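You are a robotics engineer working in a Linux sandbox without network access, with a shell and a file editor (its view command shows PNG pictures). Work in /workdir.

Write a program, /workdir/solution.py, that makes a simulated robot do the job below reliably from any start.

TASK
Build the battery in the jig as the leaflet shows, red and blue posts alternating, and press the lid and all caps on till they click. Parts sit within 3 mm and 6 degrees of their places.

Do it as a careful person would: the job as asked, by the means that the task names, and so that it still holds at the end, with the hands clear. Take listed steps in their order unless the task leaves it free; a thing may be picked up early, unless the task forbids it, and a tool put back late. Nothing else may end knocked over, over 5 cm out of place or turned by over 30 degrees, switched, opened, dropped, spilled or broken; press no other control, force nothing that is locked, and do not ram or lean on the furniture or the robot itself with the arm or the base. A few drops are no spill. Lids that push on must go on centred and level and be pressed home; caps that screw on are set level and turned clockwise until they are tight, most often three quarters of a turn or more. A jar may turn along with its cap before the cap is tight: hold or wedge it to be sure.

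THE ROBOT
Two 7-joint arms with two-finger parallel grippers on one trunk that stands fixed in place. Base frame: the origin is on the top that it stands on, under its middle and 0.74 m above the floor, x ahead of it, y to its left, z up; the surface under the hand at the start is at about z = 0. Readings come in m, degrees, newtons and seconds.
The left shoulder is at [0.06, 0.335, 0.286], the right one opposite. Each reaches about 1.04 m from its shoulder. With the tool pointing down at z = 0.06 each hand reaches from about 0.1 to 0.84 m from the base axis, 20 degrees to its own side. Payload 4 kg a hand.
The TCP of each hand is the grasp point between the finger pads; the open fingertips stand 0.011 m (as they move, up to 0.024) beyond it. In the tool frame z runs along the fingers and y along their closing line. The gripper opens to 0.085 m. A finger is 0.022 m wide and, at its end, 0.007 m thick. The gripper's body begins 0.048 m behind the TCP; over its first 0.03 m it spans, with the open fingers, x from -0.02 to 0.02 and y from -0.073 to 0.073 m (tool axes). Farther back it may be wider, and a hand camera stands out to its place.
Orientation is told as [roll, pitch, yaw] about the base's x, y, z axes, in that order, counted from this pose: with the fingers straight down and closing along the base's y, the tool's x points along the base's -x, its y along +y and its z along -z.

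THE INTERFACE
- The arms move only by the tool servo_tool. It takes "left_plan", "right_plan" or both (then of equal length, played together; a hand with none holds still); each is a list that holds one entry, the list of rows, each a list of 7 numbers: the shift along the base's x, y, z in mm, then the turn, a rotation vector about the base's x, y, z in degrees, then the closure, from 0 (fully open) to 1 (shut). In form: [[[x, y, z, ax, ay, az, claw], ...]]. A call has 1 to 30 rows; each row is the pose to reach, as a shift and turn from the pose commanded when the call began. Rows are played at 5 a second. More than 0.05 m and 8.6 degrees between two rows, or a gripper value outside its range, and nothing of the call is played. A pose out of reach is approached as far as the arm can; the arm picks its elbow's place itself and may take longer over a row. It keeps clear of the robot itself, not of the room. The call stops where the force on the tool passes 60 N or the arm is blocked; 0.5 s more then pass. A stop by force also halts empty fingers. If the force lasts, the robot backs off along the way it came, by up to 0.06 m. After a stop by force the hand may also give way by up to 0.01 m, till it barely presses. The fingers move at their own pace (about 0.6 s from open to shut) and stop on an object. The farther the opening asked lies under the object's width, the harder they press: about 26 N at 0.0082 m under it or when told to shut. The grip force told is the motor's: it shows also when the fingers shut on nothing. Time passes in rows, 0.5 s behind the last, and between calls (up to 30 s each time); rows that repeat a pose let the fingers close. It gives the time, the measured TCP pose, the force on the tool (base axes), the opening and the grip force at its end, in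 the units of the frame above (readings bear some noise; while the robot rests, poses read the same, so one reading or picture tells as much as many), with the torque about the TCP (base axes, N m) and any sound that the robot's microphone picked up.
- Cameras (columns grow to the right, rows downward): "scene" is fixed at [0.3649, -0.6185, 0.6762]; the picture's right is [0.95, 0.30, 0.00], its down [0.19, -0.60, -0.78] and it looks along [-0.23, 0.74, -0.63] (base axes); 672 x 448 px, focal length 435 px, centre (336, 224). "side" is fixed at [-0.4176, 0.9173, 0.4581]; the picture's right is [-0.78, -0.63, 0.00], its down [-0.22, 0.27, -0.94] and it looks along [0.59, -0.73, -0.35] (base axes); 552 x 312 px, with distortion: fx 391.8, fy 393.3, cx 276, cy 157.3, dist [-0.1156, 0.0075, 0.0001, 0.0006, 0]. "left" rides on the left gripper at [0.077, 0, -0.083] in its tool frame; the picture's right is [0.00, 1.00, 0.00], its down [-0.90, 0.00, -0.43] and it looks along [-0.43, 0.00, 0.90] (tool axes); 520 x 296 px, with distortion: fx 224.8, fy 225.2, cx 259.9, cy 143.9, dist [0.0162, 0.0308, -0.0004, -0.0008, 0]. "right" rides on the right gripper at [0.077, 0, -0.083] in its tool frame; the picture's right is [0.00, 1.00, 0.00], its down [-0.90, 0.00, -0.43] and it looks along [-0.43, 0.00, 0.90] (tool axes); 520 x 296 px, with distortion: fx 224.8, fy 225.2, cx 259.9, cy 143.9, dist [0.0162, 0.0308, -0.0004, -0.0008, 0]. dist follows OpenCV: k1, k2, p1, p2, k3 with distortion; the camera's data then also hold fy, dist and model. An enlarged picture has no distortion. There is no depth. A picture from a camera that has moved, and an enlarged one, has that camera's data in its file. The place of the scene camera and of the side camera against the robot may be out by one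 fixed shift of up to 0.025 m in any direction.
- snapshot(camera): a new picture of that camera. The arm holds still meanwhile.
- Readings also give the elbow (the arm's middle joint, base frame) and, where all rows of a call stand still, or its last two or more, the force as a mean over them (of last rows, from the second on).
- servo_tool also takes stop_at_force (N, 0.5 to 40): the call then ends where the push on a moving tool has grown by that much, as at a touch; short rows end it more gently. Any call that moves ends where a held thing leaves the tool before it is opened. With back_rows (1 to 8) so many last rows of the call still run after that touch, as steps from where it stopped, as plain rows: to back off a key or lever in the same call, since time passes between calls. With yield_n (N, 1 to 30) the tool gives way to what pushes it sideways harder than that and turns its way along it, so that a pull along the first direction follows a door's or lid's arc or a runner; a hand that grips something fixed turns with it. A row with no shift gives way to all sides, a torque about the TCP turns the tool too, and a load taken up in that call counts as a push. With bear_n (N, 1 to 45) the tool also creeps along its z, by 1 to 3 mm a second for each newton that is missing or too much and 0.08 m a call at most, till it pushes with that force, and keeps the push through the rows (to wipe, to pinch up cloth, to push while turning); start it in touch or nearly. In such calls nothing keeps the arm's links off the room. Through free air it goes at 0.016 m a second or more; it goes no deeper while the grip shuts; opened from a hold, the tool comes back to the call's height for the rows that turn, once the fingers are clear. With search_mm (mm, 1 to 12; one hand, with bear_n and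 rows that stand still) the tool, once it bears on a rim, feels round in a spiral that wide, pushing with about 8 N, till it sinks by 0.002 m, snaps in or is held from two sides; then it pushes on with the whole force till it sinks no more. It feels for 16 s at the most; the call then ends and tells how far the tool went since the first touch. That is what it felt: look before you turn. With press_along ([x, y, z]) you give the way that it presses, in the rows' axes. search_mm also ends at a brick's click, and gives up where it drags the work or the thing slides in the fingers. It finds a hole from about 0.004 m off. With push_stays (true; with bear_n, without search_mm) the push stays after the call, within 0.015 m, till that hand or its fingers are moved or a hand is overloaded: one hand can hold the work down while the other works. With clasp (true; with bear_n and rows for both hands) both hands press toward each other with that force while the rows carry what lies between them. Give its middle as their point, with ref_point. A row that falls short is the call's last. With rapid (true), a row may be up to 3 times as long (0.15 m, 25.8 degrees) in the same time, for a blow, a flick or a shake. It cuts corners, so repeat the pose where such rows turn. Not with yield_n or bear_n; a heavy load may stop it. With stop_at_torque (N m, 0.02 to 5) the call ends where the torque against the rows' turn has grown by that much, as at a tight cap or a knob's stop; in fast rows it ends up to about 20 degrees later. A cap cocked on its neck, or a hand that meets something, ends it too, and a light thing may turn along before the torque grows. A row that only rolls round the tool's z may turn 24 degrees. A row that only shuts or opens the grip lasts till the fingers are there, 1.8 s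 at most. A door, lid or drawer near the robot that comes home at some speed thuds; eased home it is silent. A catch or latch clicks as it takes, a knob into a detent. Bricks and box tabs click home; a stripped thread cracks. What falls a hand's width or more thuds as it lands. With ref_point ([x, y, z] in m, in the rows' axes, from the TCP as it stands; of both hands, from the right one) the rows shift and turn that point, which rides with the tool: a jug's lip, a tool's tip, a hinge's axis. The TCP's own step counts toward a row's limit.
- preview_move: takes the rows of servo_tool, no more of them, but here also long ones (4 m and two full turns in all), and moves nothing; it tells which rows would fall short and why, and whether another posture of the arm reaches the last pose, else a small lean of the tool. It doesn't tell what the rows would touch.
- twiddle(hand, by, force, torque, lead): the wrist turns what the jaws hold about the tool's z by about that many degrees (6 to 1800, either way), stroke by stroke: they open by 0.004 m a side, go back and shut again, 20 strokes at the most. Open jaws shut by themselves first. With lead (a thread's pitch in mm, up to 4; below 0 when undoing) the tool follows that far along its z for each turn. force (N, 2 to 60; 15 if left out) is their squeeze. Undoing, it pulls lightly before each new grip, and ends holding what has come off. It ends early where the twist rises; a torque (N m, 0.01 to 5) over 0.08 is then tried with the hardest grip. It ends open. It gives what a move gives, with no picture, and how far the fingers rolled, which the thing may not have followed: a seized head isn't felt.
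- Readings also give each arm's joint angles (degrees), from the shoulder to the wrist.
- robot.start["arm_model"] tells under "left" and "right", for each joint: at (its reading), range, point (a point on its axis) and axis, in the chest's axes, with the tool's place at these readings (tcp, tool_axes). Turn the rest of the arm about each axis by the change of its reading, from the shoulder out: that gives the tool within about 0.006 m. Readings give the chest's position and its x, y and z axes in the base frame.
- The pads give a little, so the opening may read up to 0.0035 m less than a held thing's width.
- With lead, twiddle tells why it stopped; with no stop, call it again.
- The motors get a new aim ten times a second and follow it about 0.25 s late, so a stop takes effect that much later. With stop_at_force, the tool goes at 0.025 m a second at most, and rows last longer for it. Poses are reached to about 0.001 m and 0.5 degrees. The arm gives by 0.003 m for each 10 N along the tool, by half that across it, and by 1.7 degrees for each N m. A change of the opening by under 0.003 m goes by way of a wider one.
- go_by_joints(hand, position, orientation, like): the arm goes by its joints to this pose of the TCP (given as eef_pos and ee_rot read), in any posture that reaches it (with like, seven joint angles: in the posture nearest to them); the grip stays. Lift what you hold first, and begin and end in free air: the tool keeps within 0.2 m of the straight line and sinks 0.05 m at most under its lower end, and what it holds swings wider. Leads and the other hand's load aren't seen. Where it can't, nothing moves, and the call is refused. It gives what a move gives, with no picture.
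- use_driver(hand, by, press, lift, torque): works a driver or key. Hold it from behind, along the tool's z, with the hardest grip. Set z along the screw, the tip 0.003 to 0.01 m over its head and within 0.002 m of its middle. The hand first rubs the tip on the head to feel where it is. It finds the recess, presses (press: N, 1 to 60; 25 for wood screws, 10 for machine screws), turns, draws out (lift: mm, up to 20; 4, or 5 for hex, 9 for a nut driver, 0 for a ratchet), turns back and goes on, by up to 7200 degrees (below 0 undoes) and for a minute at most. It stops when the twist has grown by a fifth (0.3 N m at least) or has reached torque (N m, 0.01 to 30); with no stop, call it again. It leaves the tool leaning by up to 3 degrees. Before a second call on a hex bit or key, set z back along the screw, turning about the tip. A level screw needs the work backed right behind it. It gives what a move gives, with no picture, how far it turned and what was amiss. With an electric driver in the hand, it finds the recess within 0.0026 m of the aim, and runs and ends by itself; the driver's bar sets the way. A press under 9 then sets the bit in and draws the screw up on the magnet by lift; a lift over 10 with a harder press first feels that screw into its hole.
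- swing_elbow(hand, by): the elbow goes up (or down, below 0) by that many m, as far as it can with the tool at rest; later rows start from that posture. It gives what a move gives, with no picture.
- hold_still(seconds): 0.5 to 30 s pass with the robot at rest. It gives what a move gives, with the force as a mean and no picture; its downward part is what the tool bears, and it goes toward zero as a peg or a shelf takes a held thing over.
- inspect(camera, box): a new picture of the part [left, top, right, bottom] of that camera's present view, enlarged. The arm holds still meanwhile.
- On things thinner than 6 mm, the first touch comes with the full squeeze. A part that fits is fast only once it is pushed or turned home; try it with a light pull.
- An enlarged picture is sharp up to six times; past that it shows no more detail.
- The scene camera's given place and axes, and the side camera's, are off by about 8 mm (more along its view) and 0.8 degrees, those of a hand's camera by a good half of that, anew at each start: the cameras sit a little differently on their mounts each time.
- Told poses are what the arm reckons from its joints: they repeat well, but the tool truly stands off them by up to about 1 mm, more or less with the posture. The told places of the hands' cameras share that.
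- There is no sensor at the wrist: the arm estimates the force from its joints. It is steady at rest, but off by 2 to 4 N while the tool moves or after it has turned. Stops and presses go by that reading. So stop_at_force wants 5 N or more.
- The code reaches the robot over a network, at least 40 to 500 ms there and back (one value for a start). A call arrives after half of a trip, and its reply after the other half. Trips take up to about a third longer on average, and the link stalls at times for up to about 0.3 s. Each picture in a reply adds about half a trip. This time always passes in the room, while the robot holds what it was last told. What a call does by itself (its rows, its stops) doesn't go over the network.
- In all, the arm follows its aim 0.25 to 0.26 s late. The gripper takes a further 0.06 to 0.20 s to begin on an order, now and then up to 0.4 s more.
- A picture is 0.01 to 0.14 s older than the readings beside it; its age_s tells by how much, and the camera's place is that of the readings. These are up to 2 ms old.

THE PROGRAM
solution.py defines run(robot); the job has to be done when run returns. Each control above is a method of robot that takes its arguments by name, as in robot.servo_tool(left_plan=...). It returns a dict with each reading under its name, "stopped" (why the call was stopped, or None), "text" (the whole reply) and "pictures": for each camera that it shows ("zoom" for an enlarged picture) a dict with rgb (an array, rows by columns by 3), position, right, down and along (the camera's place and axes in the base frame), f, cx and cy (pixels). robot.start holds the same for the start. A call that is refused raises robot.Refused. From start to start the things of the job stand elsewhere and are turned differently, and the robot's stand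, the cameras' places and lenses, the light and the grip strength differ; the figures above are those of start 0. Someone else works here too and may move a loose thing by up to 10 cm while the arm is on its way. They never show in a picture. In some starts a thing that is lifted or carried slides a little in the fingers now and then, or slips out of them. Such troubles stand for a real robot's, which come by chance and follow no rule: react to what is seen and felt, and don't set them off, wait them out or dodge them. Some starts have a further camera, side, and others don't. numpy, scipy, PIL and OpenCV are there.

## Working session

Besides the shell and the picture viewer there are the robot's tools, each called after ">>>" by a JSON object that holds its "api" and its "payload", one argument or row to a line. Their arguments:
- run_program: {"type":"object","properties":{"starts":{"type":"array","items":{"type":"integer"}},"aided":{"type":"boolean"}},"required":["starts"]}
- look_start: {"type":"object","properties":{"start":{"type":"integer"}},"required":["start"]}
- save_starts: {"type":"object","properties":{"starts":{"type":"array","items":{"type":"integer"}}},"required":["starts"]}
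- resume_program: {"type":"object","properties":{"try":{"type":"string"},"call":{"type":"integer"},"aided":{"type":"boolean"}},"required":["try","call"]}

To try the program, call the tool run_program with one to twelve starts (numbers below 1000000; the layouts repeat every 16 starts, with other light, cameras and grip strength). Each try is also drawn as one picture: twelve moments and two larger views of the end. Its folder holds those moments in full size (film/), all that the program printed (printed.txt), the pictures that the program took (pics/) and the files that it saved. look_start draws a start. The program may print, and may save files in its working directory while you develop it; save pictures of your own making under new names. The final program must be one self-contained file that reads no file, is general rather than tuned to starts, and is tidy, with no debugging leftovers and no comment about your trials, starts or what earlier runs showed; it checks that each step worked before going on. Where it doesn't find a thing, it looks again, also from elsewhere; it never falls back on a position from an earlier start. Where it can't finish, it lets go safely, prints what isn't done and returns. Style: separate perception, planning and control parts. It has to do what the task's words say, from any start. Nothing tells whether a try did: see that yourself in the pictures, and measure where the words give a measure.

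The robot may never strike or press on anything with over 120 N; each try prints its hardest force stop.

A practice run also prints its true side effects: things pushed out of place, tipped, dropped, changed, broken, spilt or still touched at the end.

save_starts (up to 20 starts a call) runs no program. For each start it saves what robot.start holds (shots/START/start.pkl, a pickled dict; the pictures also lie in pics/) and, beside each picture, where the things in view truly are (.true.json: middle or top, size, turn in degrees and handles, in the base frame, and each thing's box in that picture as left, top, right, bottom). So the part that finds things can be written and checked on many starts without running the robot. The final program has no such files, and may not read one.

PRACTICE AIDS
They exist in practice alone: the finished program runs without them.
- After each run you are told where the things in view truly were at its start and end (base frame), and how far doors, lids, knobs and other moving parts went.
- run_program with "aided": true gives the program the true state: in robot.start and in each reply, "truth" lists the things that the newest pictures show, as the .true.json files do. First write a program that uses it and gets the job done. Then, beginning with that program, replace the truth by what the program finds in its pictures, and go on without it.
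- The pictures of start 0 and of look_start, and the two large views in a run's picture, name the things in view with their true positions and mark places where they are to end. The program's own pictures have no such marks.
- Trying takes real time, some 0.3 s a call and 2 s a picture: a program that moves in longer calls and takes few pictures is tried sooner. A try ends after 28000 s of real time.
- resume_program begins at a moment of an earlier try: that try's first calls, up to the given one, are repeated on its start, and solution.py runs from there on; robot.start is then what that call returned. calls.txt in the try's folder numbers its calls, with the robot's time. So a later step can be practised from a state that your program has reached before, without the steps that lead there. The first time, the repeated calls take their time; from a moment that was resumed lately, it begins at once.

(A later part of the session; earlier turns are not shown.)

>>> {"api": "run_program", "payload": {
  "starts": [159,160,161,162,163,164,165,166,167,168,169,170]
}}

```text
start 159: the program ran to its end; ended at 896 s after 449 calls; force stops 0; side effects: none; picture: runs/042_start159/film.png
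truly, at the start (base frame, m): plate group middle [0.17, 0.21, 0.05], turned -90.0 degrees; plate group middle [0.17, 0.162, 0.05], turned -90.0 degrees; plate group middle [0.17, 0.114, 0.05], turned -90.0 degrees; plate group middle [0.17, 0.066, 0.05], turned -90.0 degrees; plate group middle [0.17, 0.018, 0.05], turned -90.0 degrees; plate group middle [0.17, -0.03, 0.05], turned -90.0 degrees; cell link middle [0.295, -0.075, 0.005], turned -63.0 degrees; cell link middle [0.359, -0.356, 0.005], turned -142.0 degrees; cell link middle [0.317, -0.258, 0.005], turned 42.0 degrees; cell link middle [0.024, -0.185, 0.005], turned -3.0 degrees; cell link middle [0.07, -0.126, 0.005], turned -156.0 degrees; battery lid middle [0.24, -0.516, 0.02], turned 102.0 degrees; vent cap middle [0.031, -0.611, 0.011], turned -172.0 degrees; vent cap middle [0.146, -0.417, 0.014], turned 73.0 degrees; vent cap middle [0.211, -0.721, 0.011], turned 19.0 degrees; vent cap middle [0.354, -0.526, 0.011], turned -106.0 degrees
truly, at the end (base frame, m): plate group middle [0.201, -0.261, 0.055], turned 90.0 degrees; plate group middle [0.201, -0.211, 0.055], turned 90.0 degrees; plate group middle [0.201, -0.163, 0.055], turned 90.0 degrees; plate group middle [0.201, -0.236, 0.055], turned -90.0 degrees; plate group middle [0.201, -0.188, 0.055], turned -90.0 degrees; plate group middle [0.201, -0.139, 0.055], turned -90.0 degrees; cell link middle [0.179, -0.225, 0.091], turned -90.0 degrees; cell link middle [0.223, -0.2, 0.091], turned 90.0 degrees; cell link middle [0.223, -0.248, 0.091], turned 90.0 degrees; cell link middle [0.223, -0.152, 0.091], turned -90.0 degrees; battery lid middle [0.2, -0.2, 0.097], turned -90.0 degrees; vent cap middle [0.206, -0.212, 0.118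], turned -82.0 degrees; vent cap middle [0.206, -0.261, 0.118], turned -102.0 degrees; vent cap middle [0.206, -0.163, 0.118], turned 92.0 degrees; vent cap middle [0.206, -0.139, 0.118], turned -71.0 degrees; vent cap middle [0.206, -0.188, 0.118], turned 93.0 degrees
The battery is built.

start 160: the program ran to its end; ended at 1451 s after 716 calls; force stops 0; side effects: none; picture: runs/042_start160/film.png
truly, at the start (base frame, m): plate group middle [0.17, 0.61, 0.05], turned -90.0 degrees; plate group middle [0.17, 0.562, 0.05], turned -90.0 degrees; plate group middle [0.17, 0.514, 0.05], turned -90.0 degrees; plate group middle [0.17, 0.466, 0.05], turned -90.0 degrees; plate group middle [0.17, 0.418, 0.05], turned -90.0 degrees; plate group middle [0.17, 0.37, 0.05], turned -90.0 degrees; cell link middle [0.304, 0.122, 0.005], turned 37.0 degrees; cell link middle [0.307, -0.021, 0.005], turned -125.0 degrees; cell link middle [0.047, 0.212, 0.005], turned -150.0 degrees; cell link middle [0.05, 0.097, 0.005], turned -166.0 degrees; cell link middle [0.166, 0.032, 0.017], turned 108.0 degrees; battery lid middle [0.314, -0.179, 0.02], turned -76.0 degrees; vent cap middle [0.008, 0.154, 0.011], turned 88.0 degrees; vent cap middle [0.161, -0.302, 0.011], turned 94.0 degrees; vent cap middle [-0.008, -0.127, 0.011], turned 141.0 degrees; vent cap middle [0.366, 0.043, 0.011], turned 80.0 degrees
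truly, at the end (base frame, m): plate group middle [0.2, 0.261, 0.055], turned -90.0 degrees; plate group middle [0.199, 0.212, 0.055], turned -91.0 degrees; plate group middle [0.199, 0.163, 0.055], turned -90.0 degrees; plate group middle [0.198, 0.236, 0.055], turned 90.0 degrees; plate group middle [0.199, 0.188, 0.055], turned 90.0 degrees; plate group middle [0.199, 0.138, 0.055], turned 90.0 degrees; cell link middle [0.417, -0.083, 0.005], turned -135.0 degrees; cell link middle [0.307, -0.021, 0.005], turned -125.0 degrees; cell link middle [0.047, 0.212, 0.005], turned -150.0 degrees; cell link middle [0.05, 0.097, 0.005], turned -166.0 degrees; cell link middle [0.166, 0.032, 0.017], turned 108.0 degrees; battery lid middle [0.314, -0.179, 0.02], turned -76.0 degrees; vent cap middle [0.008, 0.154, 0.011], turned 88.0 degrees; vent cap middle [0.161, -0.302, 0.011], turned 94.0 degrees; vent cap middle [-0.008, -0.127, 0.011], turned 141.0 degrees; vent cap middle [0.366, 0.043, 0.011], turned 80.0 degrees
cell link 1-2: a cell link has gone
cell link 1-2: a cell link has gone
cell link 1-2: a cell link has gone
Stopped: the cell link 1-2 does not go in.
Not done: cell link 1-2, cell link 3-4, cell link 5-6, cell link 2-3, cell link 4-5, lid, vent cap of cell 1, vent cap of cell 2, vent cap of cell 3, vent cap of cell 4, vent cap of cell 5, vent cap of cell 6, red terminal cap, blue terminal cap.

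start 161: the program ran to its end; ended at 1433 s after 600 calls; force stops 0; side effects: none; picture: runs/042_start161/film.png
truly, at the start (base frame, m): plate group middle [0.17, 0.41, 0.05], turned -90.0 degrees; plate group middle [0.17, 0.362, 0.05], turned -90.0 degrees; plate group middle [0.17, 0.314, 0.05], turned -90.0 degrees; plate group middle [0.17, 0.266, 0.05], turned -90.0 degrees; plate group middle [0.17, 0.218, 0.05], turned -90.0 degrees; plate group middle [0.17, 0.17, 0.05], turned -90.0 degrees; cell link middle [0.286, -0.135, 0.012], turned -90.0 degrees; cell link middle [0.169, -0.219, 0.005], turned -176.0 degrees; cell link middle [0.479, -0.245, 0.005], turned 63.0 degrees; cell link middle [0.197, -0.311, 0.005], turned 133.0 degrees; cell link middle [0.058, -0.093, 0.005], turned 15.0 degrees; battery lid middle [0.27, -0.335, 0.02], turned -90.0 degrees; vent cap middle [0.163, -0.132, 0.014], turned -86.0 degrees; vent cap middle [0.112, -0.235, 0.011], turned -117.0 degrees; vent cap middle [0.031, -0.463, 0.011], turned 153.0 degrees; vent cap middle [0.197, -0.255, 0.011], turned 175.0 degrees
truly, at the end (base frame, m): plate group middle [0.2, -0.061, 0.055], turned 90.0 degrees; plate group middle [0.2, 0.037, 0.055], turned 90.0 degrees; plate group middle [0.2, -0.012, 0.055], turned 90.0 degrees; plate group middle [0.2, -0.036, 0.055], turned -90.0 degrees; plate group middle [0.199, 0.062, 0.055], turned -91.0 degrees; plate group middle [0.201, 0.013, 0.055], turned -90.0 degrees; cell link middle [0.223, 0.0, 0.091], turned -90.0 degrees; cell link middle [0.221, 0.05, 0.091], turned 90.0 degrees; cell link middle [0.178, 0.025, 0.091], turned 90.0 degrees; battery lid middle [0.2, 0.001, 0.097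], turned -90.0 degrees; vent cap middle [0.206, -0.06, 0.118], turned -57.0 degrees; vent cap middle [0.206, -0.011, 0.118], turned 131.0 degrees; vent cap middle [0.206, -0.036, 0.118], turned -37.0 degrees; vent cap middle [0.206, 0.062, 0.118], turned -176.0 degrees; vent cap middle [0.206, 0.038, 0.118], turned 77.0 degrees; vent cap middle [0.206, 0.013, 0.118], turned -60.0 degrees
plate group in cell 1: a plate group has slipped out of the fingers
plate group in cell 2: a plate group has slipped out of the fingers
plate group in cell 6: a plate group has slipped out of the fingers
plate group in cell 6: a plate group is not where it was
cell link 4-5: a cell link has slipped out of the fingers
The battery is built.

start 162: the program ran to its end; ended at 1310 s after 560 calls; force stops 0; side effects: none; picture: runs/042_start162/film.png
truly, at the start (base frame, m): plate group middle [0.17, 0.56, 0.05], turned -90.0 degrees; plate group middle [0.17, 0.512, 0.05], turned -90.0 degrees; plate group middle [0.17, 0.464, 0.05], turned -90.0 degrees; plate group middle [0.17, 0.416, 0.05], turned -90.0 degrees; plate group middle [0.17, 0.368, 0.05], turned -90.0 degrees; plate group middle [0.17, 0.32, 0.05], turned -90.0 degrees; cell link middle [0.09, 0.103, 0.005], turned 57.0 degrees; cell link middle [0.008, -0.261, 0.005], turned 2.0 degrees; cell link middle [0.223, 0.03, 0.005], turned 164.0 degrees; cell link middle [0.31, -0.282, 0.005], turned -173.0 degrees; cell link middle [0.058, 0.245, 0.005], turned 164.0 degrees; battery lid middle [0.289, -0.154, 0.02], turned -87.0 degrees; vent cap middle [0.201, -0.13, 0.009], turned -89.0 degrees; vent cap middle [0.128, 0.003, 0.017], turned -15.0 degrees; vent cap middle [0.098,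 0.046, 0.011], turned -139.0 degrees; vent cap middle [0.313, 0.115, 0.011], turned 100.0 degrees
truly, at the end (base frame, m): plate group middle [0.2, 0.211, 0.055], turned -90.0 degrees; plate group middle [0.201, 0.163, 0.055], turned -90.0 degrees; plate group middle [0.2, 0.113, 0.055], turned -90.0 degrees; plate group middle [0.2, 0.187, 0.055], turned 90.0 degrees; plate group middle [0.2, 0.138, 0.055], turned 90.0 degrees; plate group middle [0.2, 0.089, 0.055], turned 91.0 degrees; cell link middle [0.223, 0.151, 0.091], turned 90.0 degrees; cell link middle [0.179, 0.175, 0.091], turned 90.0 degrees; cell link middle [0.222, 0.2, 0.091], turned -90.0 degrees; cell link middle [0.177, 0.126, 0.091], turned 90.0 degrees; battery lid middle [0.2, 0.15, 0.097], turned -90.0 degrees; vent cap middle [0.206, 0.114, 0.118], turned -86.0 degrees; vent cap middle [0.206, 0.212, 0.118], turned -23.0 degrees; vent cap middle [0.206, 0.187, 0.118], turned -111.0 degrees; vent cap middle [0.206, 0.089, 0.118], turned 61.0 degrees; vent cap middle [0.206, 0.138, 0.118], turned 116.0 degrees
The battery is built.

start 163: the program ran to its end; ended at 1373 s after 593 calls; force stops 0; side effects: none; picture: runs/042_start163/film.png
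truly, at the start (base frame, m): plate group middle [0.17, 0.31, 0.05], turned -90.0 degrees; plate group middle [0.17, 0.262, 0.05], turned -90.0 degrees; plate group middle [0.17, 0.214, 0.05], turned -90.0 degrees; plate group middle [0.17, 0.166, 0.05], turned -90.0 degrees; plate group middle [0.17, 0.118, 0.05], turned -90.0 degrees; plate group middle [0.17, 0.07, 0.05], turned -90.0 degrees; cell link middle [0.016, -0.223, 0.005], turned 172.0 degrees; cell link middle [0.154, 0.031, 0.005], turned 1.0 degrees; cell link middle [0.255, -0.581, 0.005], turned -89.0 degrees; cell link middle [0.289, 0.054, 0.005], turned 147.0 degrees; cell link middle [0.101, -0.086, 0.005], turned 72.0 degrees; battery lid middle [0.371, -0.459, 0.02], turned -177.0 degrees; vent cap middle [0.179, -0.304, 0.017], turned -3.0 degrees; vent cap middle [0.086, -0.193, 0.011], turned -81.0 degrees; vent cap middle [0.019, -0.566, 0.011], turned -28.0 degrees; vent cap middle [0.09, -0.152, 0.011], turned -127.0 degrees
truly, at the end (base frame, m): plate group middle [0.201, -0.161, 0.055], turned 90.0 degrees; plate group middle [0.2, -0.112, 0.055], turned 90.0 degrees; plate group middle [0.2, -0.063, 0.055], turned 90.0 degrees; plate group middle [0.2, -0.136, 0.055], turned -90.0 degrees; plate group middle [0.2, -0.087, 0.055], turned -90.0 degrees; plate group middle [0.2, -0.038, 0.055], turned -90.0 degrees; cell link middle [0.223, -0.148, 0.091], turned 90.0 degrees; cell link middle [0.223, -0.099, 0.091], turned 90.0 degrees; battery lid middle [0.201, -0.1, 0.097], turned -90.0 degrees; vent cap middle [0.207, -0.088, 0.118], turned 6.0 degrees; vent cap middle [0.207, -0.063, 0.118], turned 4.0 degrees; vent cap middle [0.207, -0.112, 0.118], turned 129.0 degrees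; vent cap middle [0.207, -0.161, 0.118], turned -87.0 degrees; vent cap middle [0.207, -0.137, 0.118], turned 176.0 degrees; vent cap middle [0.207, -0.039, 0.118], turned -157.0 degrees; red terminal cover middle [0.171, -0.039, 0.115], turned -107.0 degrees
cell link 5-6: a cell link has slipped out of the fingers
cell link 5-6: a cell link has slipped out of the fingers
cell link 4-5: a cell link is not where it was
lid: a lid has slipped out of the fingers
red terminal cap: the fingers met something on their way to the part
The battery is built.

start 164: the program ran to its end; ended at 1194 s after 521 calls; force stops 0; side effects: none; picture: runs/042_start164/film.png
truly, at the start (base frame, m): plate group middle [0.17, 0.61, 0.05], turned -90.0 degrees; plate group middle [0.17, 0.562, 0.05], turned -90.0 degrees; plate group middle [0.17, 0.514, 0.05], turned -90.0 degrees; plate group middle [0.17, 0.466, 0.05], turned -90.0 degrees; plate group middle [0.17, 0.418, 0.05], turned -90.0 degrees; plate group middle [0.17, 0.37, 0.05], turned -90.0 degrees; cell link middle [0.306, 0.303, 0.005], turned 109.0 degrees; cell link middle [0.008, 0.177, 0.005], turned 62.0 degrees; cell link middle [0.343, 0.15, 0.005], turned 76.0 degrees; cell link middle [0.289, -0.125, 0.005], turned -169.0 degrees; cell link middle [0.354, -0.006, 0.005], turned -161.0 degrees; battery lid middle [0.395, -0.127, 0.02], turned 93.0 degrees; vent cap middle [0.144, 0.099, 0.019], turned -171.0 degrees; vent cap middle [0.223, 0.027, 0.017], turned 159.0 degrees; vent cap middle [0.286, -0.173, 0.011], turned 119.0 degrees; vent cap middle [0.06, 0.213, 0.011], turned 159.0 degrees
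truly, at the end (base frame, m): plate group middle [0.199, 0.262, 0.055], turned -90.0 degrees; plate group middle [0.199, 0.213, 0.055], turned -90.0 degrees; plate group middle [0.2, 0.164, 0.055], turned -90.0 degrees; plate group middle [0.199, 0.238, 0.055], turned 90.0 degrees; plate group middle [0.2, 0.188, 0.055], turned 90.0 degrees; plate group middle [0.2, 0.14, 0.055], turned 90.0 degrees; cell link middle [0.177, 0.176, 0.091], turned 90.0 degrees; cell link middle [0.222, 0.201, 0.091], turned 90.0 degrees; cell link middle [0.178, 0.224, 0.091], turned 90.0 degrees; cell link middle [0.221, 0.25, 0.091], turned -90.0 degrees; battery lid middle [0.2, 0.201, 0.097], turned -90.0 degrees; vent cap middle [0.206, 0.213, 0.118], turned 178.0 degrees; vent cap middle [0.205, 0.237, 0.118], turned 178.0 degrees; vent cap middle [0.206, 0.188, 0.118], turned 172.0 degrees; vent cap middle [0.206, 0.164, 0.118], turned 147.0 degrees; vent cap middle [0.205, 0.262, 0.118], turned 168.0 degrees
The battery is built.

start 165: the program ran to its end; ended at 1014 s after 481 calls; force stops 0; side effects: none; picture: runs/042_start165/film.png
truly, at the start (base frame, m): plate group middle [0.17, 0.31, 0.05], turned -90.0 degrees; plate group middle [0.17, 0.262, 0.05], turned -90.0 degrees; plate group middle [0.17, 0.214, 0.05], turned -90.0 degrees; plate group middle [0.17, 0.166, 0.05], turned -90.0 degrees; plate group middle [0.17, 0.118, 0.05], turned -90.0 degrees; plate group middle [0.17, 0.07, 0.05], turned -90.0 degrees; cell link middle [0.272, -0.439, 0.005], turned 88.0 degrees; cell link middle [0.065, -0.154, 0.005], turned -82.0 degrees; cell link middle [0.037, -0.587, 0.005], turned -106.0 degrees; cell link middle [0.217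, -0.469, 0.005], turned -54.0 degrees; cell link middle [0.225, -0.353, 0.005], turned 59.0 degrees; battery lid middle [0.408, -0.42, 0.02], turned 88.0 degrees; vent cap middle [0.072, -0.019, 0.011], turned 26.0 degrees; vent cap middle [0.33, -0.192, 0.011], turned -107.0 degrees; vent cap middle [0.335, -0.148, 0.011], turned -19.0 degrees; vent cap middle [0.389, -0.277, 0.011], turned 56.0 degrees
truly, at the end (base frame, m): plate group middle [0.2, -0.161, 0.055], turned 90.0 degrees; plate group middle [0.201, -0.113, 0.055], turned 90.0 degrees; plate group middle [0.2, -0.063, 0.055], turned 90.0 degrees; plate group middle [0.201, -0.137, 0.055], turned -90.0 degrees; plate group middle [0.201, -0.088, 0.055], turned -90.0 degrees; plate group middle [0.2, -0.039, 0.055], turned -90.0 degrees; cell link middle [0.223, -0.149, 0.091], turned 90.0 degrees; cell link middle [0.223, -0.1, 0.091], turned -89.0 degrees; cell link middle [0.178, -0.075, 0.091], turned 93.0 degrees; cell link middle [0.18, -0.125, 0.091], turned 89.0 degrees; cell link middle [0.223, -0.051, 0.091], turned 90.0 degrees; battery lid middle [0.2, -0.1, 0.097], turned -90.0 degrees; vent cap middle [0.207, -0.161, 0.118], turned -127.0 degrees; vent cap middle [0.206, -0.088, 0.118], turned -109.0 degrees; vent cap middle [0.206, -0.063, 0.118], turned 11.0 degrees; vent cap middle [0.206, -0.039, 0.118], turned 104.0 degrees
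The battery is built.

start 166: the program ran to its end; ended at 1301 s after 581 calls; force stops 0; side effects: none; picture: runs/042_start166/film.png
truly, at the start (base frame, m): plate group middle [0.17, 0.21, 0.05], turned -90.0 degrees; plate group middle [0.17, 0.162, 0.05], turned -90.0 degrees; plate group middle [0.17, 0.114, 0.05], turned -90.0 degrees; plate group middle [0.17, 0.066, 0.05], turned -90.0 degrees; plate group middle [0.17, 0.018, 0.05], turned -90.0 degrees; plate group middle [0.17, -0.03, 0.05], turned -90.0 degrees; cell link middle [0.32, -0.31, 0.005], turned 168.0 degrees; cell link middle [0.164, -0.426, 0.005], turned 155.0 degrees; cell link middle [0.074, -0.141, 0.005], turned -59.0 degrees; cell link middle [0.317, -0.2, 0.005], turned -122.0 degrees; cell link middle [0.042, -0.246, 0.005], turned -94.0 degrees; battery lid middle [0.334, -0.56, 0.02], turned -68.0 degrees; vent cap middle [0.026, -0.171, 0.011], turned 165.0 degrees; vent cap middle [0.203, -0.631, 0.011], turned 95.0 degrees; vent cap middle [0.139, -0.684, 0.011], turned -153.0 degrees; vent cap middle [0.027, -0.627, 0.011], turned 14.0 degrees
truly, at the end (base frame, m): plate group middle [0.201, -0.212, 0.055], turned 90.0 degrees; plate group middle [0.2, -0.163, 0.055], turned 90.0 degrees; plate group middle [0.2, -0.261, 0.055], turned 90.0 degrees; plate group middle [0.2, -0.237, 0.055], turned -90.0 degrees; plate group middle [0.201, -0.188, 0.055], turned -90.0 degrees; plate group middle [0.201, -0.139, 0.055], turned -90.0 degrees; cell link middle [0.223, -0.201, 0.091], turned 90.0 degrees; cell link middle [0.178, -0.226, 0.091], turned -90.0 degrees; cell link middle [0.222, -0.151, 0.091], turned -90.0 degrees; cell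 link middle [0.223, -0.249, 0.091], turned -90.0 degrees; battery lid middle [0.2, -0.2, 0.097], turned -90.0 degrees; vent cap middle [0.206, -0.139, 0.118], turned -170.0 degrees; vent cap middle [0.206, -0.188, 0.118], turned 141.0 degrees; vent cap middle [0.206, -0.163, 0.118], turned -32.0 degrees; vent cap middle [0.206, -0.212, 0.118], turned 99.0 degrees; vent cap middle [0.206, -0.261, 0.118], turned -33.0 degrees
plate group in cell 5: a plate group has slipped out of the fingers
plate group in cell 2: a plate group has slipped out of the fingers
cell link 5-6: a cell link has gone
cell link 2-3: a cell link has slipped out of the fingers
lid: a lid has slipped out of the fingers
The battery is built.

start 167: the program ran to its end; ended at 1085 s after 478 calls; force stops 0; side effects: none; picture: runs/042_start167/film.png
truly, at the start (base frame, m): plate group middle [0.17, 0.21, 0.05], turned -90.0 degrees; plate group middle [0.17, 0.162, 0.05], turned -90.0 degrees; plate group middle [0.17, 0.114, 0.05], turned -90.0 degrees; plate group middle [0.17, 0.066, 0.05], turned -90.0 degrees; plate group middle [0.17, 0.018, 0.05], turned -90.0 degrees; plate group middle [0.17, -0.03, 0.05], turned -90.0 degrees; cell link middle [0.19, -0.576, 0.005], turned 109.0 degrees; cell link middle [0.116, -0.094, 0.01], turned -57.0 degrees; cell link middle [0.315, -0.281, 0.005], turned -79.0 degrees; cell link middle [0.052, -0.183, 0.005], turned -2.0 degrees; cell link middle [0.202, -0.491, 0.005], turned -90.0 degrees; battery lid middle [0.275, -0.522, 0.02], turned -88.0 degrees; vent cap middle [0.088, -0.252, 0.011], turned -155.0 degrees; vent cap middle [0.048, -0.691, 0.011], turned -89.0 degrees; vent cap middle [0.102, -0.416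, 0.011], turned -148.0 degrees; vent cap middle [0.436, -0.515, 0.011], turned -85.0 degrees
truly, at the end (base frame, m): plate group middle [0.201, -0.262, 0.055], turned 90.0 degrees; plate group middle [0.2, -0.212, 0.055], turned 90.0 degrees; plate group middle [0.2, -0.164, 0.055], turned 90.0 degrees; plate group middle [0.2, -0.237, 0.055], turned -90.0 degrees; plate group middle [0.2, -0.188, 0.055], turned -90.0 degrees; plate group middle [0.201, -0.139, 0.055], turned -90.0 degrees; cell link middle [0.178, -0.225, 0.091], turned -91.0 degrees; cell link middle [0.223, -0.2, 0.091], turned -90.0 degrees; cell link middle [0.222, -0.249, 0.091], turned -90.0 degrees; cell link middle [0.223, -0.151, 0.091], turned 90.0 degrees; cell link middle [0.178, -0.176, 0.091], turned 90.0 degrees; battery lid middle [0.2, -0.2, 0.097], turned -90.0 degrees; vent cap middle [0.206, -0.237, 0.118], turned 25.0 degrees; vent cap middle [0.206, -0.188, 0.118], turned -9.0 degrees; vent cap middle [0.206, -0.213, 0.118], turned 55.0 degrees; vent cap middle [0.206, -0.139, 0.118], turned 50.0 degrees
cell link 2-3: a cell link is not where it was
The battery is built.

start 168: the program ran to its end; ended at 1506 s after 629 calls; force stops 0; side effects: none; picture: runs/042_start168/film.png
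truly, at the start (base frame, m): plate group middle [0.17, 0.61, 0.05], turned -90.0 degrees; plate group middle [0.17, 0.562, 0.05], turned -90.0 degrees; plate group middle [0.17, 0.514, 0.05], turned -90.0 degrees; plate group middle [0.17, 0.466, 0.05], turned -90.0 degrees; plate group middle [0.17, 0.418, 0.05], turned -90.0 degrees; plate group middle [0.17, 0.37, 0.05], turned -90.0 degrees; cell link middle [0.023, -0.202, 0.005], turned -153.0 degrees; cell link middle [0.307, 0.201, 0.005], turned -87.0 degrees; cell link middle [0.004, -0.148, 0.005], turned -37.0 degrees; cell link middle [0.154, -0.254, 0.008], turned -80.0 degrees; cell link middle [0.353, -0.059, 0.005], turned 155.0 degrees; battery lid middle [0.375, -0.213, 0.02], turned 10.0 degrees; vent cap middle [0.263, 0.033, 0.017], turned -71.0 degrees; vent cap middle [0.057, 0.193, 0.011], turned -100.0 degrees; vent cap middle [0.224, -0.065, 0.011], turned 27.0 degrees; vent cap middle [0.004, 0.115, 0.011], turned 114.0 degrees
truly, at the end (base frame, m): plate group middle [0.201, 0.262, 0.055], turned -90.0 degrees; plate group middle [0.2, 0.213, 0.055], turned -90.0 degrees; plate group middle [0.2, 0.163, 0.055], turned -90.0 degrees; plate group middle [0.2, 0.238, 0.055], turned 90.0 degrees; plate group middle [0.201, 0.189, 0.055], turned 90.0 degrees; plate group middle [0.2, 0.14, 0.055], turned 90.0 degrees; cell link middle [0.178, 0.225, 0.091], turned -90.0 degrees; cell link middle [0.222, 0.249, 0.091], turned 90.0 degrees; battery lid middle [0.2, 0.2, 0.097], turned -90.0 degrees; vent cap middle [0.206, 0.213, 0.118], turned -73.0 degrees; vent cap middle [0.206, 0.188, 0.118], turned -150.0 degrees; vent cap middle [0.206, 0.164, 0.118], turned 43.0 degrees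; vent cap middle [0.206, 0.237, 0.118], turned 96.0 degrees; vent cap middle [0.206, 0.139, 0.118], turned -54.0 degrees; vent cap middle [0.206, 0.262, 0.118], turned -154.0 degrees; red terminal cover middle [0.17, 0.261, 0.115], turned -133.0 degrees
cell link 1-2: a cell link has slipped out of the fingers
cell link 3-4: a cell link has slipped out of the fingers
cell link 3-4: a cell link has slipped out of the fingers
blue terminal cap: a blue terminal cap has slipped out of the fingers
The battery is built.

start 169: the program ran to its end; ended at 1437 s after 603 calls; force stops 0; side effects: none; picture: runs/042_start169/film.png
truly, at the start (base frame, m): plate group middle [0.17, 0.31, 0.05], turned -90.0 degrees; plate group middle [0.17, 0.262, 0.05], turned -90.0 degrees; plate group middle [0.17, 0.214, 0.05], turned -90.0 degrees; plate group middle [0.17, 0.166, 0.05], turned -90.0 degrees; plate group middle [0.17, 0.118, 0.05], turned -90.0 degrees; plate group middle [0.17, 0.07, 0.05], turned -90.0 degrees; cell link middle [0.144, -0.225, 0.008], turned 172.0 degrees; cell link middle [0.307, 0.057, 0.005], turned -12.0 degrees; cell link middle [0.042, -0.127, 0.005], turned -58.0 degrees; cell link middle [0.225, -0.232, 0.008], turned 178.0 degrees; cell link middle [0.32, -0.098, 0.005], turned -60.0 degrees; battery lid middle [0.348, -0.52, 0.02], turned 120.0 degrees; vent cap middle [0.281, -0.163, 0.011], turned 149.0 degrees; vent cap middle [0.024, -0.461, 0.011], turned 4.0 degrees; vent cap middle [0.347, -0.232, 0.011], turned 98.0 degrees; vent cap middle [0.139, -0.307, 0.017], turned 99.0 degrees
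truly, at the end (base frame, m): plate group middle [0.2, -0.162, 0.055], turned 90.0 degrees; plate group middle [0.2, -0.113, 0.055], turned 90.0 degrees; plate group middle [0.201, -0.063, 0.055], turned 90.0 degrees; plate group middle [0.201, -0.137, 0.055], turned -90.0 degrees; plate group middle [0.201, -0.088, 0.055], turned -91.0 degrees; plate group middle [0.201, -0.039, 0.055], turned -90.0 degrees; cell link middle [0.223, -0.101, 0.091], turned -90.0 degrees; cell link middle [0.178, -0.076, 0.091], turned 90.0 degrees; cell link middle [0.222, -0.15, 0.091], turned -90.0 degrees; battery lid middle [0.2, -0.1, 0.097], turned -90.0 degrees; vent cap middle [0.206, -0.064, 0.118], turned 89.0 degrees; vent cap middle [0.206, -0.137, 0.118], turned -156.0 degrees; vent cap middle [0.206, -0.039, 0.118], turned 89.0 degrees; vent cap middle [0.206, -0.113, 0.118], turned 24.0 degrees; vent cap middle [0.206, -0.162, 0.118], turned 101.0 degrees; vent cap middle [0.206, -0.088, 0.118], turned 110.0 degrees
cell link 4-5: a cell link has slipped out of the fingers
cell link 4-5: a cell link is not where it was
vent cap of cell 3: a vent cap has slipped out of the fingers
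vent cap of cell 6: a vent cap has slipped out of the fingers
The battery is built.

start 170: the program ran to its end; ended at 1955 s after 822 calls; force stops 0; side effects: none; picture: runs/042_start170/film.png
truly, at the start (base frame, m): plate group middle [0.17, 0.21, 0.05], turned -90.0 degrees; plate group middle [0.17, 0.162, 0.05], turned -90.0 degrees; plate group middle [0.17, 0.114, 0.05], turned -90.0 degrees; plate group middle [0.17, 0.066, 0.05], turned -90.0 degrees; plate group middle [0.17, 0.018, 0.05], turned -90.0 degrees; plate group middle [0.17, -0.03, 0.05], turned -90.0 degrees; cell link middle [0.31, -0.273, 0.005], turned -35.0 degrees; cell link middle [0.178, -0.083, 0.01], turned 83.0 degrees; cell link middle [0.241, -0.483, 0.005], turned -132.0 degrees; cell link middle [0.012, -0.63, 0.005], turned -28.0 degrees; cell link middle [0.014, -0.164, 0.005], turned 144.0 degrees; battery lid middle [0.274, -0.669, 0.02], turned 88.0 degrees; vent cap middle [0.095, -0.196, 0.011], turned 13.0 degrees; vent cap middle [0.232, -0.55, 0.011], turned -139.0 degrees; vent cap middle [0.089, -0.267, 0.011], turned 98.0 degrees; vent cap middle [0.322, -0.324, 0.011], turned -34.0 degrees
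truly, at the end (base frame, m): plate group middle [0.2, -0.261, 0.055], turned 90.0 degrees; plate group middle [0.201, -0.211, 0.055], turned 90.0 degrees; plate group middle [0.2, -0.163, 0.055], turned 90.0 degrees; plate group middle [0.2, -0.237, 0.055], turned -90.0 degrees; plate group middle [0.2, -0.187, 0.055], turned -90.0 degrees; plate group middle [0.201, -0.138, 0.055], turned -90.0 degrees; cell link middle [0.179, -0.224, 0.091], turned 90.0 degrees; cell link middle [0.178, -0.175, 0.091], turned -89.0 degrees; cell link middle [0.222, -0.248, 0.091], turned 90.0 degrees; cell link middle [0.223, -0.15, 0.091], turned -90.0 degrees; battery lid middle [0.201, -0.199, 0.099], turned -90.0 degrees; vent cap middle [0.207, -0.163, 0.119], turned 53.0 degrees; vent cap middle [0.249, -0.286, 0.017], turned -3.0 degrees; vent cap middle [0.1, -0.281, 0.011], turned 97.0 degrees; vent cap middle [0.207, -0.138, 0.119], turned -35.0 degrees; vent cap middle [0.207, -0.187, 0.119], turned 175.0 degrees
cell link 3-4: a cell link has slipped out of the fingers
cell link 5-6: a cell link was held badly and has been set down
cell link 5-6: a cell link has slipped out of the fingers
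lid: a lid is not where it was
lid: a lid has slipped out of the fingers
lid: the part came down on something
lid: a lid has slipped out of the fingers
vent cap of cell 4: a vent cap is not where it was
vent cap of cell 4: the part does not show in the fingers as it should
vent cap of cell 5: a vent cap has slipped out of the fingers
vent cap of cell 5: a vent cap has gone
vent cap of cell 5: a vent cap has gone
vent cap of cell 5: a vent cap has been slid out of a corner
vent cap of cell 5: a vent cap has gone
vent cap of cell 5: a vent cap has gone
vent cap of cell 5: a vent cap has gone
vent cap of cell 5: a vent cap has gone
vent cap of cell 5: a vent cap has been slid out of a corner
vent cap of cell 5: a vent cap has slipped out of the fingers
vent cap of cell 5: a vent cap has gone
vent cap of cell 5: a vent cap has been slid out of a corner
Stopped: no hand gets at a vent cap.
Not done: vent cap of cell 5, vent cap of cell 6, red terminal cap, blue terminal cap.
```

View /workdir/runs/042_start160/film.png

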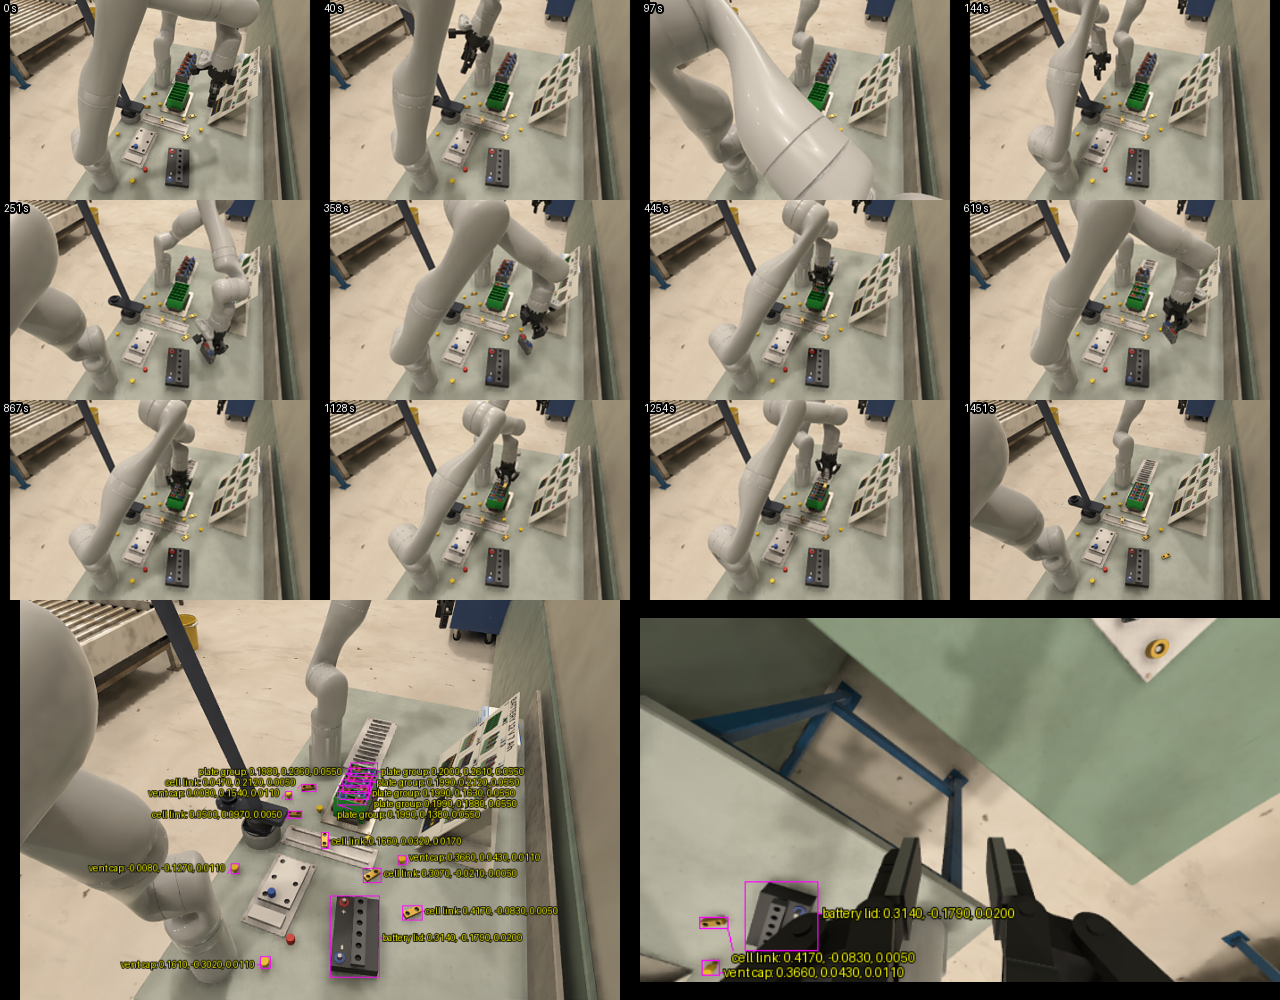

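View /workdir/runs/042_start170/film.png

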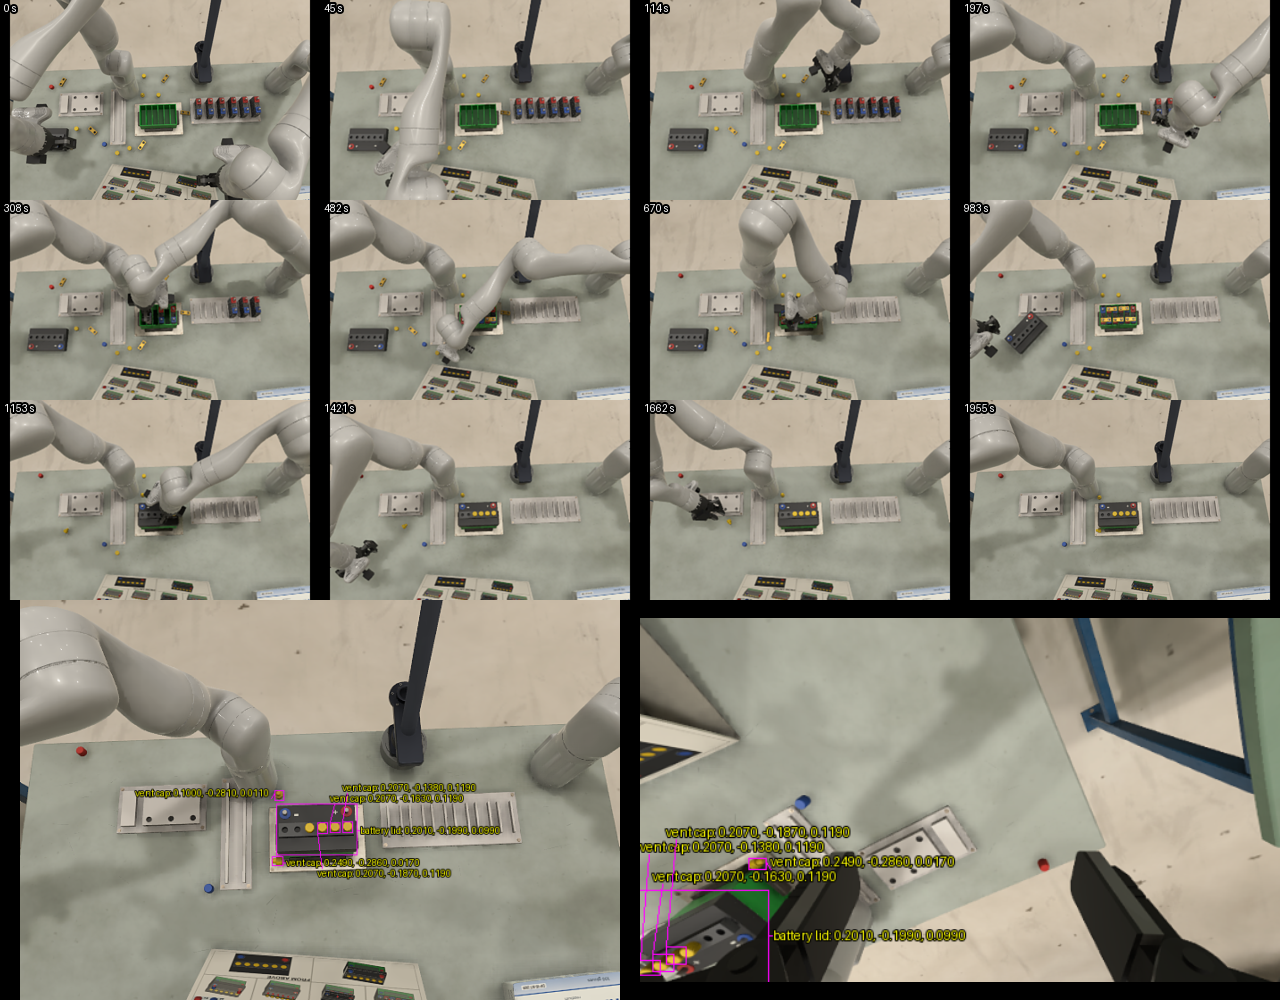

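```bash
cd /workdir; ls runs/042_start160 runs/042_start160/film; ls runs/042_start160/pics | tail -130 | grep png | tr '\n' ' '; sed -n '300,330p' runs/042_start160/calls.txt | cut -c1-260; cat dev/wrap.py; grep -n step_of src/* dev/*.py | head
```

```text
runs/042_start160:
calls.txt
film
film.png
pics
printed.txt
solution.py

runs/042_start160/film:
00_0s.png
01_40s.png
02_97s.png
03_144s.png
04_251s.png
05_358s.png
06_445s.png
07_619s.png
08_867s.png
09_1128s.png
10_1254s.png
11_1451s.png
565_zoom.png 573_zoom.png 576_zoom.png 578_zoom.png 580_zoom.png 583_zoom.png 585_zoom.png 587_zoom.png 593_zoom.png 595_zoom.png 597_zoom.png 599_zoom.png 601_zoom.png 604_zoom.png 607_zoom.png 610_zoom.png 612_zoom.png 615_zoom.png 617_zoom.png 619_zoom.png 621_zoom.png 623_zoom.png 626_zoom.png 629_zoom.png 631_zoom.png 634_zoom.png 638_zoom.png 641_zoom.png 643_zoom.png 646_zoom.png 652_zoom.png 654_zoom.png 656_zoom.png 658_zoom.png 660_zoom.png 662_zoom.png 664_zoom.png 669_zoom.png 670_zoom.png 675_zoom.png 677_zoom.png 682_zoom.png 683_zoom.png 690_zoom.png 692_zoom.png 697_zoom.png 698_zoom.png 704_zoom.png 706_zoom.png 711_zoom.png 712_zoom.png 717_zoom.png 719_zoom.png 724_zoom.png 725_zoom.png 730_zoom.png 732_zoom.png 737_zoom.png 738_zoom.png 744_zoom.png 746_zoom.png 751_zoom.png 752_zoom.png 757_zoom.png 759_zoom.png 300 661.2 s servo_tool
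301 662.9 s servo_tool
302 667.5 s servo_tool
303 668.7 s servo_tool
304 668.8 s inspect
305 669.4 s inspect
306 671.4 s servo_tool
307 675.6 s servo_tool
308 676.8 s servo_tool
309 678.2 s servo_tool
310 678.3 s inspect
311 679.9 s servo_tool
312 680.0 s inspect
313 683.3 s servo_tool
314 684.7 s servo_tool
315 689.3 s servo_tool
316 690.6 s servo_tool
317 690.7 s inspect
318 691.2 s inspect
319 693.1 s servo_tool
320 697.5 s servo_tool
321 698.9 s servo_tool
322 700.3 s servo_tool
323 700.4 s inspect
324 702.2 s servo_tool
325 702.3 s inspect
326 705.4 s servo_tool
327 707.1 s servo_tool
328 711.7 s servo_tool
329 713.0 s servo_tool
330 713.1 s inspect
# ---------------- development wrapper (not part of the final file)
import os, sys, pickle, time, traceback
np.set_printoptions(precision=4, suppress=True, linewidth=190)
_S = dict(t=0.0, n=0, pics=0, truth={})
def _p(T): 
    return f"[{T[0,3]*1e3:.1f} {T[1,3]*1e3:.1f} {T[2,3]*1e3:.1f} yaw {heading(T):.1f} tilt {angle_between(T[:3,2],UP):.1f}]"
def log(*a): print(f"{_S['t']:.0f}s #{_S['n']}", *a, file=_S.get('log', sys.stdout))
class _Rec:
    def __init__(s, robot):
        s.r = robot; s.start = robot.start; s.Refused = robot.Refused; s.f = open('rec.pkl', 'wb'); s.put('start', {}, robot.start)
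    def put(s, name, kw, r):
        r = dict(r); r['pictures'] = {k: dict(p, rgb=cv2.imencode('.png', p['rgb'])[1]) for k, p in r.get('pictures', {}).items()}
        pickle.dump((name, kw, r), s.f); s.f.flush()
    def __getattr__(s, name):
        def call(**kw):
            _S['n'] += 1
            try: r = getattr(s.r, name)(**kw)
            except s.Refused as e:
                log('REFUSED', name, e); s.put(name, kw, {'refused': str(e)}); raise
            s.put(name, kw, r); _S['t'] = r.get('time', _S['t'])
            extra = [l for l in r['text'].split('\n') if not l.startswith(('left_', 'right_', 'chest', 'time', 'left joints', 'right joints'))]
            if name == 'servo_tool' and extra:
                side = 'left' if 'left_plan' in kw else 'right'
                log('  reply', r[side + '_eef_pos'], 'F', r[side + '_ft_force'], 'w', r[side + '_grip_width'], ' | '.join(extra)[:230])
            elif name in ('swing_elbow', 'go_by_joints'): log('  ' + name, kw['hand'], r[kw['hand'] + '_joint angles'])
            return r
        return call
def _spy(owner, name, show):
    old = owner[name] if isinstance(owner, dict) else getattr(owner, name)
    def new(*a, **k):
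        t = time.process_time(); r = old(*a, **k); m = show(r, *a, **k)
        if m: log(name, m, f'cpu {time.process_time()-t:.1f}' if time.process_time() - t > .5 else '')
        return r
    owner.__setitem__(name, new) if isinstance(owner, dict) else setattr(owner, name, new)
_G = globals()
_spy(Bench, 'add', lambda r, *a: f'{r.kind.name} {_p(r.pose)}')
_spy(Pilot, 'go', lambda r, s, arm, goal: f'{arm.side} {_p(arm.tool)} q {np.round(arm.joints).astype(int)}')
_spy(_G, 'find_case', lambda r, *a: f'{_p(r.pose)} {r.support:.2f}')
_spy(Scout, 'calibrate', lambda r, s, c, v: str([(a.camera.mount * 1e3).round(2) for a in s.pilot.arms]))
_spy(_G, 'find_marked', lambda r, k, *a: f'{k.name} {[round(float(f.support), 2) for f in r]}')
_spy(_G, 'find_small', lambda r, k, spot, views, *a: f'{spot.tint} {np.rint(spot.point * 1e3)} views {[v.n for v in views]} ' + (f'{r[0].name} {_p(r[1].pose)} {r[1].support:.2f}' if r[0] else 'none'))
def _tag(v, *a): v.n = _S['n']
_spy(Pilot, 'look', _tag)
_spy(Trouble, '__init__', lambda r, s, m: 'TROUBLE ' + m)
def _truth(s, arm, thing):
    if 'truth' not in s.pilot.robot.start or thing.kind is CASE: return ''
    T = s.pilot.robot.snapshot(camera=arm.side).get('truth') or []
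    T = [t for t in T if t['name'].split()[-1] == thing.kind.name.split()[-1]]
    if not T: return ' no truth'
    t = min(T, key=lambda t: norm(t['centre'] - thing.middle))
    return f" err {((thing.middle - t['centre']) * 1e3).round(1)} true tilt {t['tilt']} yaw {t['yaw']}"
_refit = Scout.refit
def _refit2(s, arm, thing, *a, **k):
    old = thing.pose; r = _refit(s, arm, thing, *a, **k); new = old if r is None else r; d = step_of(inverse(arm.tool) @ new @ inverse(old) @ arm.tool)
    log('  refit', 'held' if thing is arm.load else '', thing.kind.name, f"sup {_S['sup']:.2f}", 'NONE' if r is None else _p(new), 'moved', ((new - old)[:3, 3] * 1e3).round(1), np.degrees(d[3:]).round(1), _truth(s, arm, Thing(thing.kind, new)))
    with open('fits.pkl', 'ab') as f: pickle.dump((_S['view'], s.bench.things.index(thing), thing is arm.load, [(t.kind.name, t.pose, t.seat and t.seat.name) for t in s.bench.things], a, k, r), f)
    return r
Scout.refit = _refit2
_spy(Pilot, 'look', lambda v, *a: _S.update(view=v.n))
_spy(_G, 'best_fit', lambda r, *a, **k: _S.update(sup=r.support))
def _before(owner, name, show):
    old = getattr(owner, name)
    def new(*a, **k):
        m = show(*a, **k)
        if m: log(name, m)
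        return old(*a, **k)
    setattr(owner, name, new)
_before(Fitter, 'take', lambda s, arm, part, tool, w: f'{arm.side} {part.kind.name} {_p(part.pose)} w {w*1e3:.0f} lean {angle_between(tool[:3,2],-UP):.0f} in tool {((inverse(tool) @ part.pose)[:3,3]*1e3).round(1)}')
_before(Fitter, 'put', lambda s, arm, tool, base: f'{arm.side} {"seat" if base else "bench"} {_p(tool @ arm.hold)} lean {angle_between(tool[:3,2],-UP):.0f}')
_spy(Fitter, 'lower', lambda r, s, arm, tool, base: f'off {((arm.tool - tool)[:3, 3] * 1e3).round(1)}')
_spy(Arm, 'set_fingers', lambda r, arm, o: f'{o*1e3:.1f} -> {arm.width*1e3:.1f} F {arm.force}')
def _save(s):
    seat = s.seat
    st = dict(things=[(t.kind.name, t.pose, t.seat and t.seat.name) for t in s.bench.things], seat=seat.name, seen=[(t.kind.name, t.pose) for t in s.scout.missing], clicks=s.pilot.clicks, haunts=s.bench.haunts,
              arms=[(vars(a.camera), a.chain.shoulder, a.opening, s.bench.things.index(a.load) if a.load else None, a.hold, a.shunned) for a in s.pilot.arms], tools=[a.tool for a in s.pilot.arms], n=_S['n'])
    with open('states.pkl', 'ab') as f: pickle.dump(st, f)
    return seat.name
_before(Fitter, 'advance', _save)
_spy(Fitter, 'fill', lambda r, s: f'DONE {s.seat.name} clicks {s.pilot.clicks}')
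_before(Fitter, 'press', lambda s, part, F: f'{part.kind.name} {_p(part.pose)} {F} N')
def _resume(robot):
    """when resumed at a checkpoint of an earlier try, take over its state"""
    import glob
    pos = np.array([robot.start[s + '_eef_pos'] for s in ('left', 'right')]); best = None
    for fn in sorted(glob.glob('/workdir/runs/*/states.pkl')):
        with open(fn, 'rb') as f:
            while True:
                try: st = pickle.load(f)
                except Exception: break
                e = np.abs(pos - [t[:3, 3] for t in st['tools']]).max()
                if fn.split('_start')[-1].split('/')[0].split('_')[0] == os.getcwd().split('_start')[-1].split('_')[0] and (best is None or e < best[0] - 1e-5): best = (e, st, fn)
    e, st, fn = best; _S['n'] = st['n']; log('resumed', fn, e)
    first = pickle.load(open(fn.replace('states', 'rec'), 'rb'))[2]
    for k in ('arm_model',): robot.start.setdefault(k, first[k])
    robot.start['pictures'] = {s: dict(rgb=np.zeros((9, 9, 3)), position=[0, 0, 0], right=[1, 0, 0], down=[0, 1, 0], along=[0, 0, 1], f=1, cx=1, cy=1) for s in ('left', 'right')}
    kinds = {k.name: k for k in [CASE, RACK_SLOT, LINK_TRAY, CAP_TRAY, LEAFLET] + PARTS}
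    def survey(s):
        s.bench.things[:] = [Thing(kinds[n], p, next((x for x in steps if x.name == f), f)) for n, p, f in st['things']]; s.missing = [Thing(kinds[n], p) for n, p in st['seen']]; s.pilot.arms[0].clicks = st['clicks']; s.bench.haunts = st.get('haunts') or [t[1][:3, 3] for t in pickle.load(open(fn, 'rb'))['things'] if t[0] != 'leaflet']
        for a, (cam, sh, a.opening, k, a.hold, a.shunned) in zip(s.pilot.arms, st['arms']):
            vars(a.camera).update(cam); a.load = None if k is None else s.bench.things[k]
        log('calibrate', str([(a.camera.mount * 1e3).round(2) for a in s.pilot.arms]))
    Scout.survey = survey; Pilot.get_ready = lambda s: None
    steps = leaflet_steps(); _G['leaflet_steps'] = lambda: steps[[s.name for s in steps].index(st['seat']):]
_run = run
def run(robot):
    _S['log'] = open('log.txt', 'w', buffering=1)
    try:
        if robot.start.get('time', 1) > 0: _resume(robot)
        _run(_Rec(robot))
    except BaseException: log(traceback.format_exc()); raise
    log('END cpu', round(time.process_time()))
_print = print
def print(*a, **k):
    if a and str(a[0]).startswith('Stopped'): _print(traceback.format_exc(), file=_S.get('log', sys.stdout))
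    _print(*a, **k)
src/a_geometry.py:80:def step_of(pose):
dev/fit0.py:58:    base=[v.told if calib else v.pose for v in views]; he={c:step_of(inverse([v for v in views if v.cam==c][0].told)@[v for v in views if v.cam==c][0].pose) for c in cams}; off=np.zeros((len(views),3)); d0=dict(dims)
dev/t15.py:10:                d=step_of(inverse(about)@f.pose@inverse(th.pose)@about); print(run,v.n,len(poses),keep,round(f.support,2),(d[:3]*1e3).round(1),np.degrees(d[3:]).round(1),round(time.time()-t,1))
dev/t16.py:10:                d=step_of(inverse(about)@f.pose@inverse(th.pose)@about); row.append([f.support,*(d[:3]*1e3),np.degrees(d[4])])
dev/wrap.py:54:    old = thing.pose; r = _refit(s, arm, thing, *a, **k); new = old if r is None else r; d = step_of(inverse(arm.tool) @ new @ inverse(old) @ arm.tool)
```

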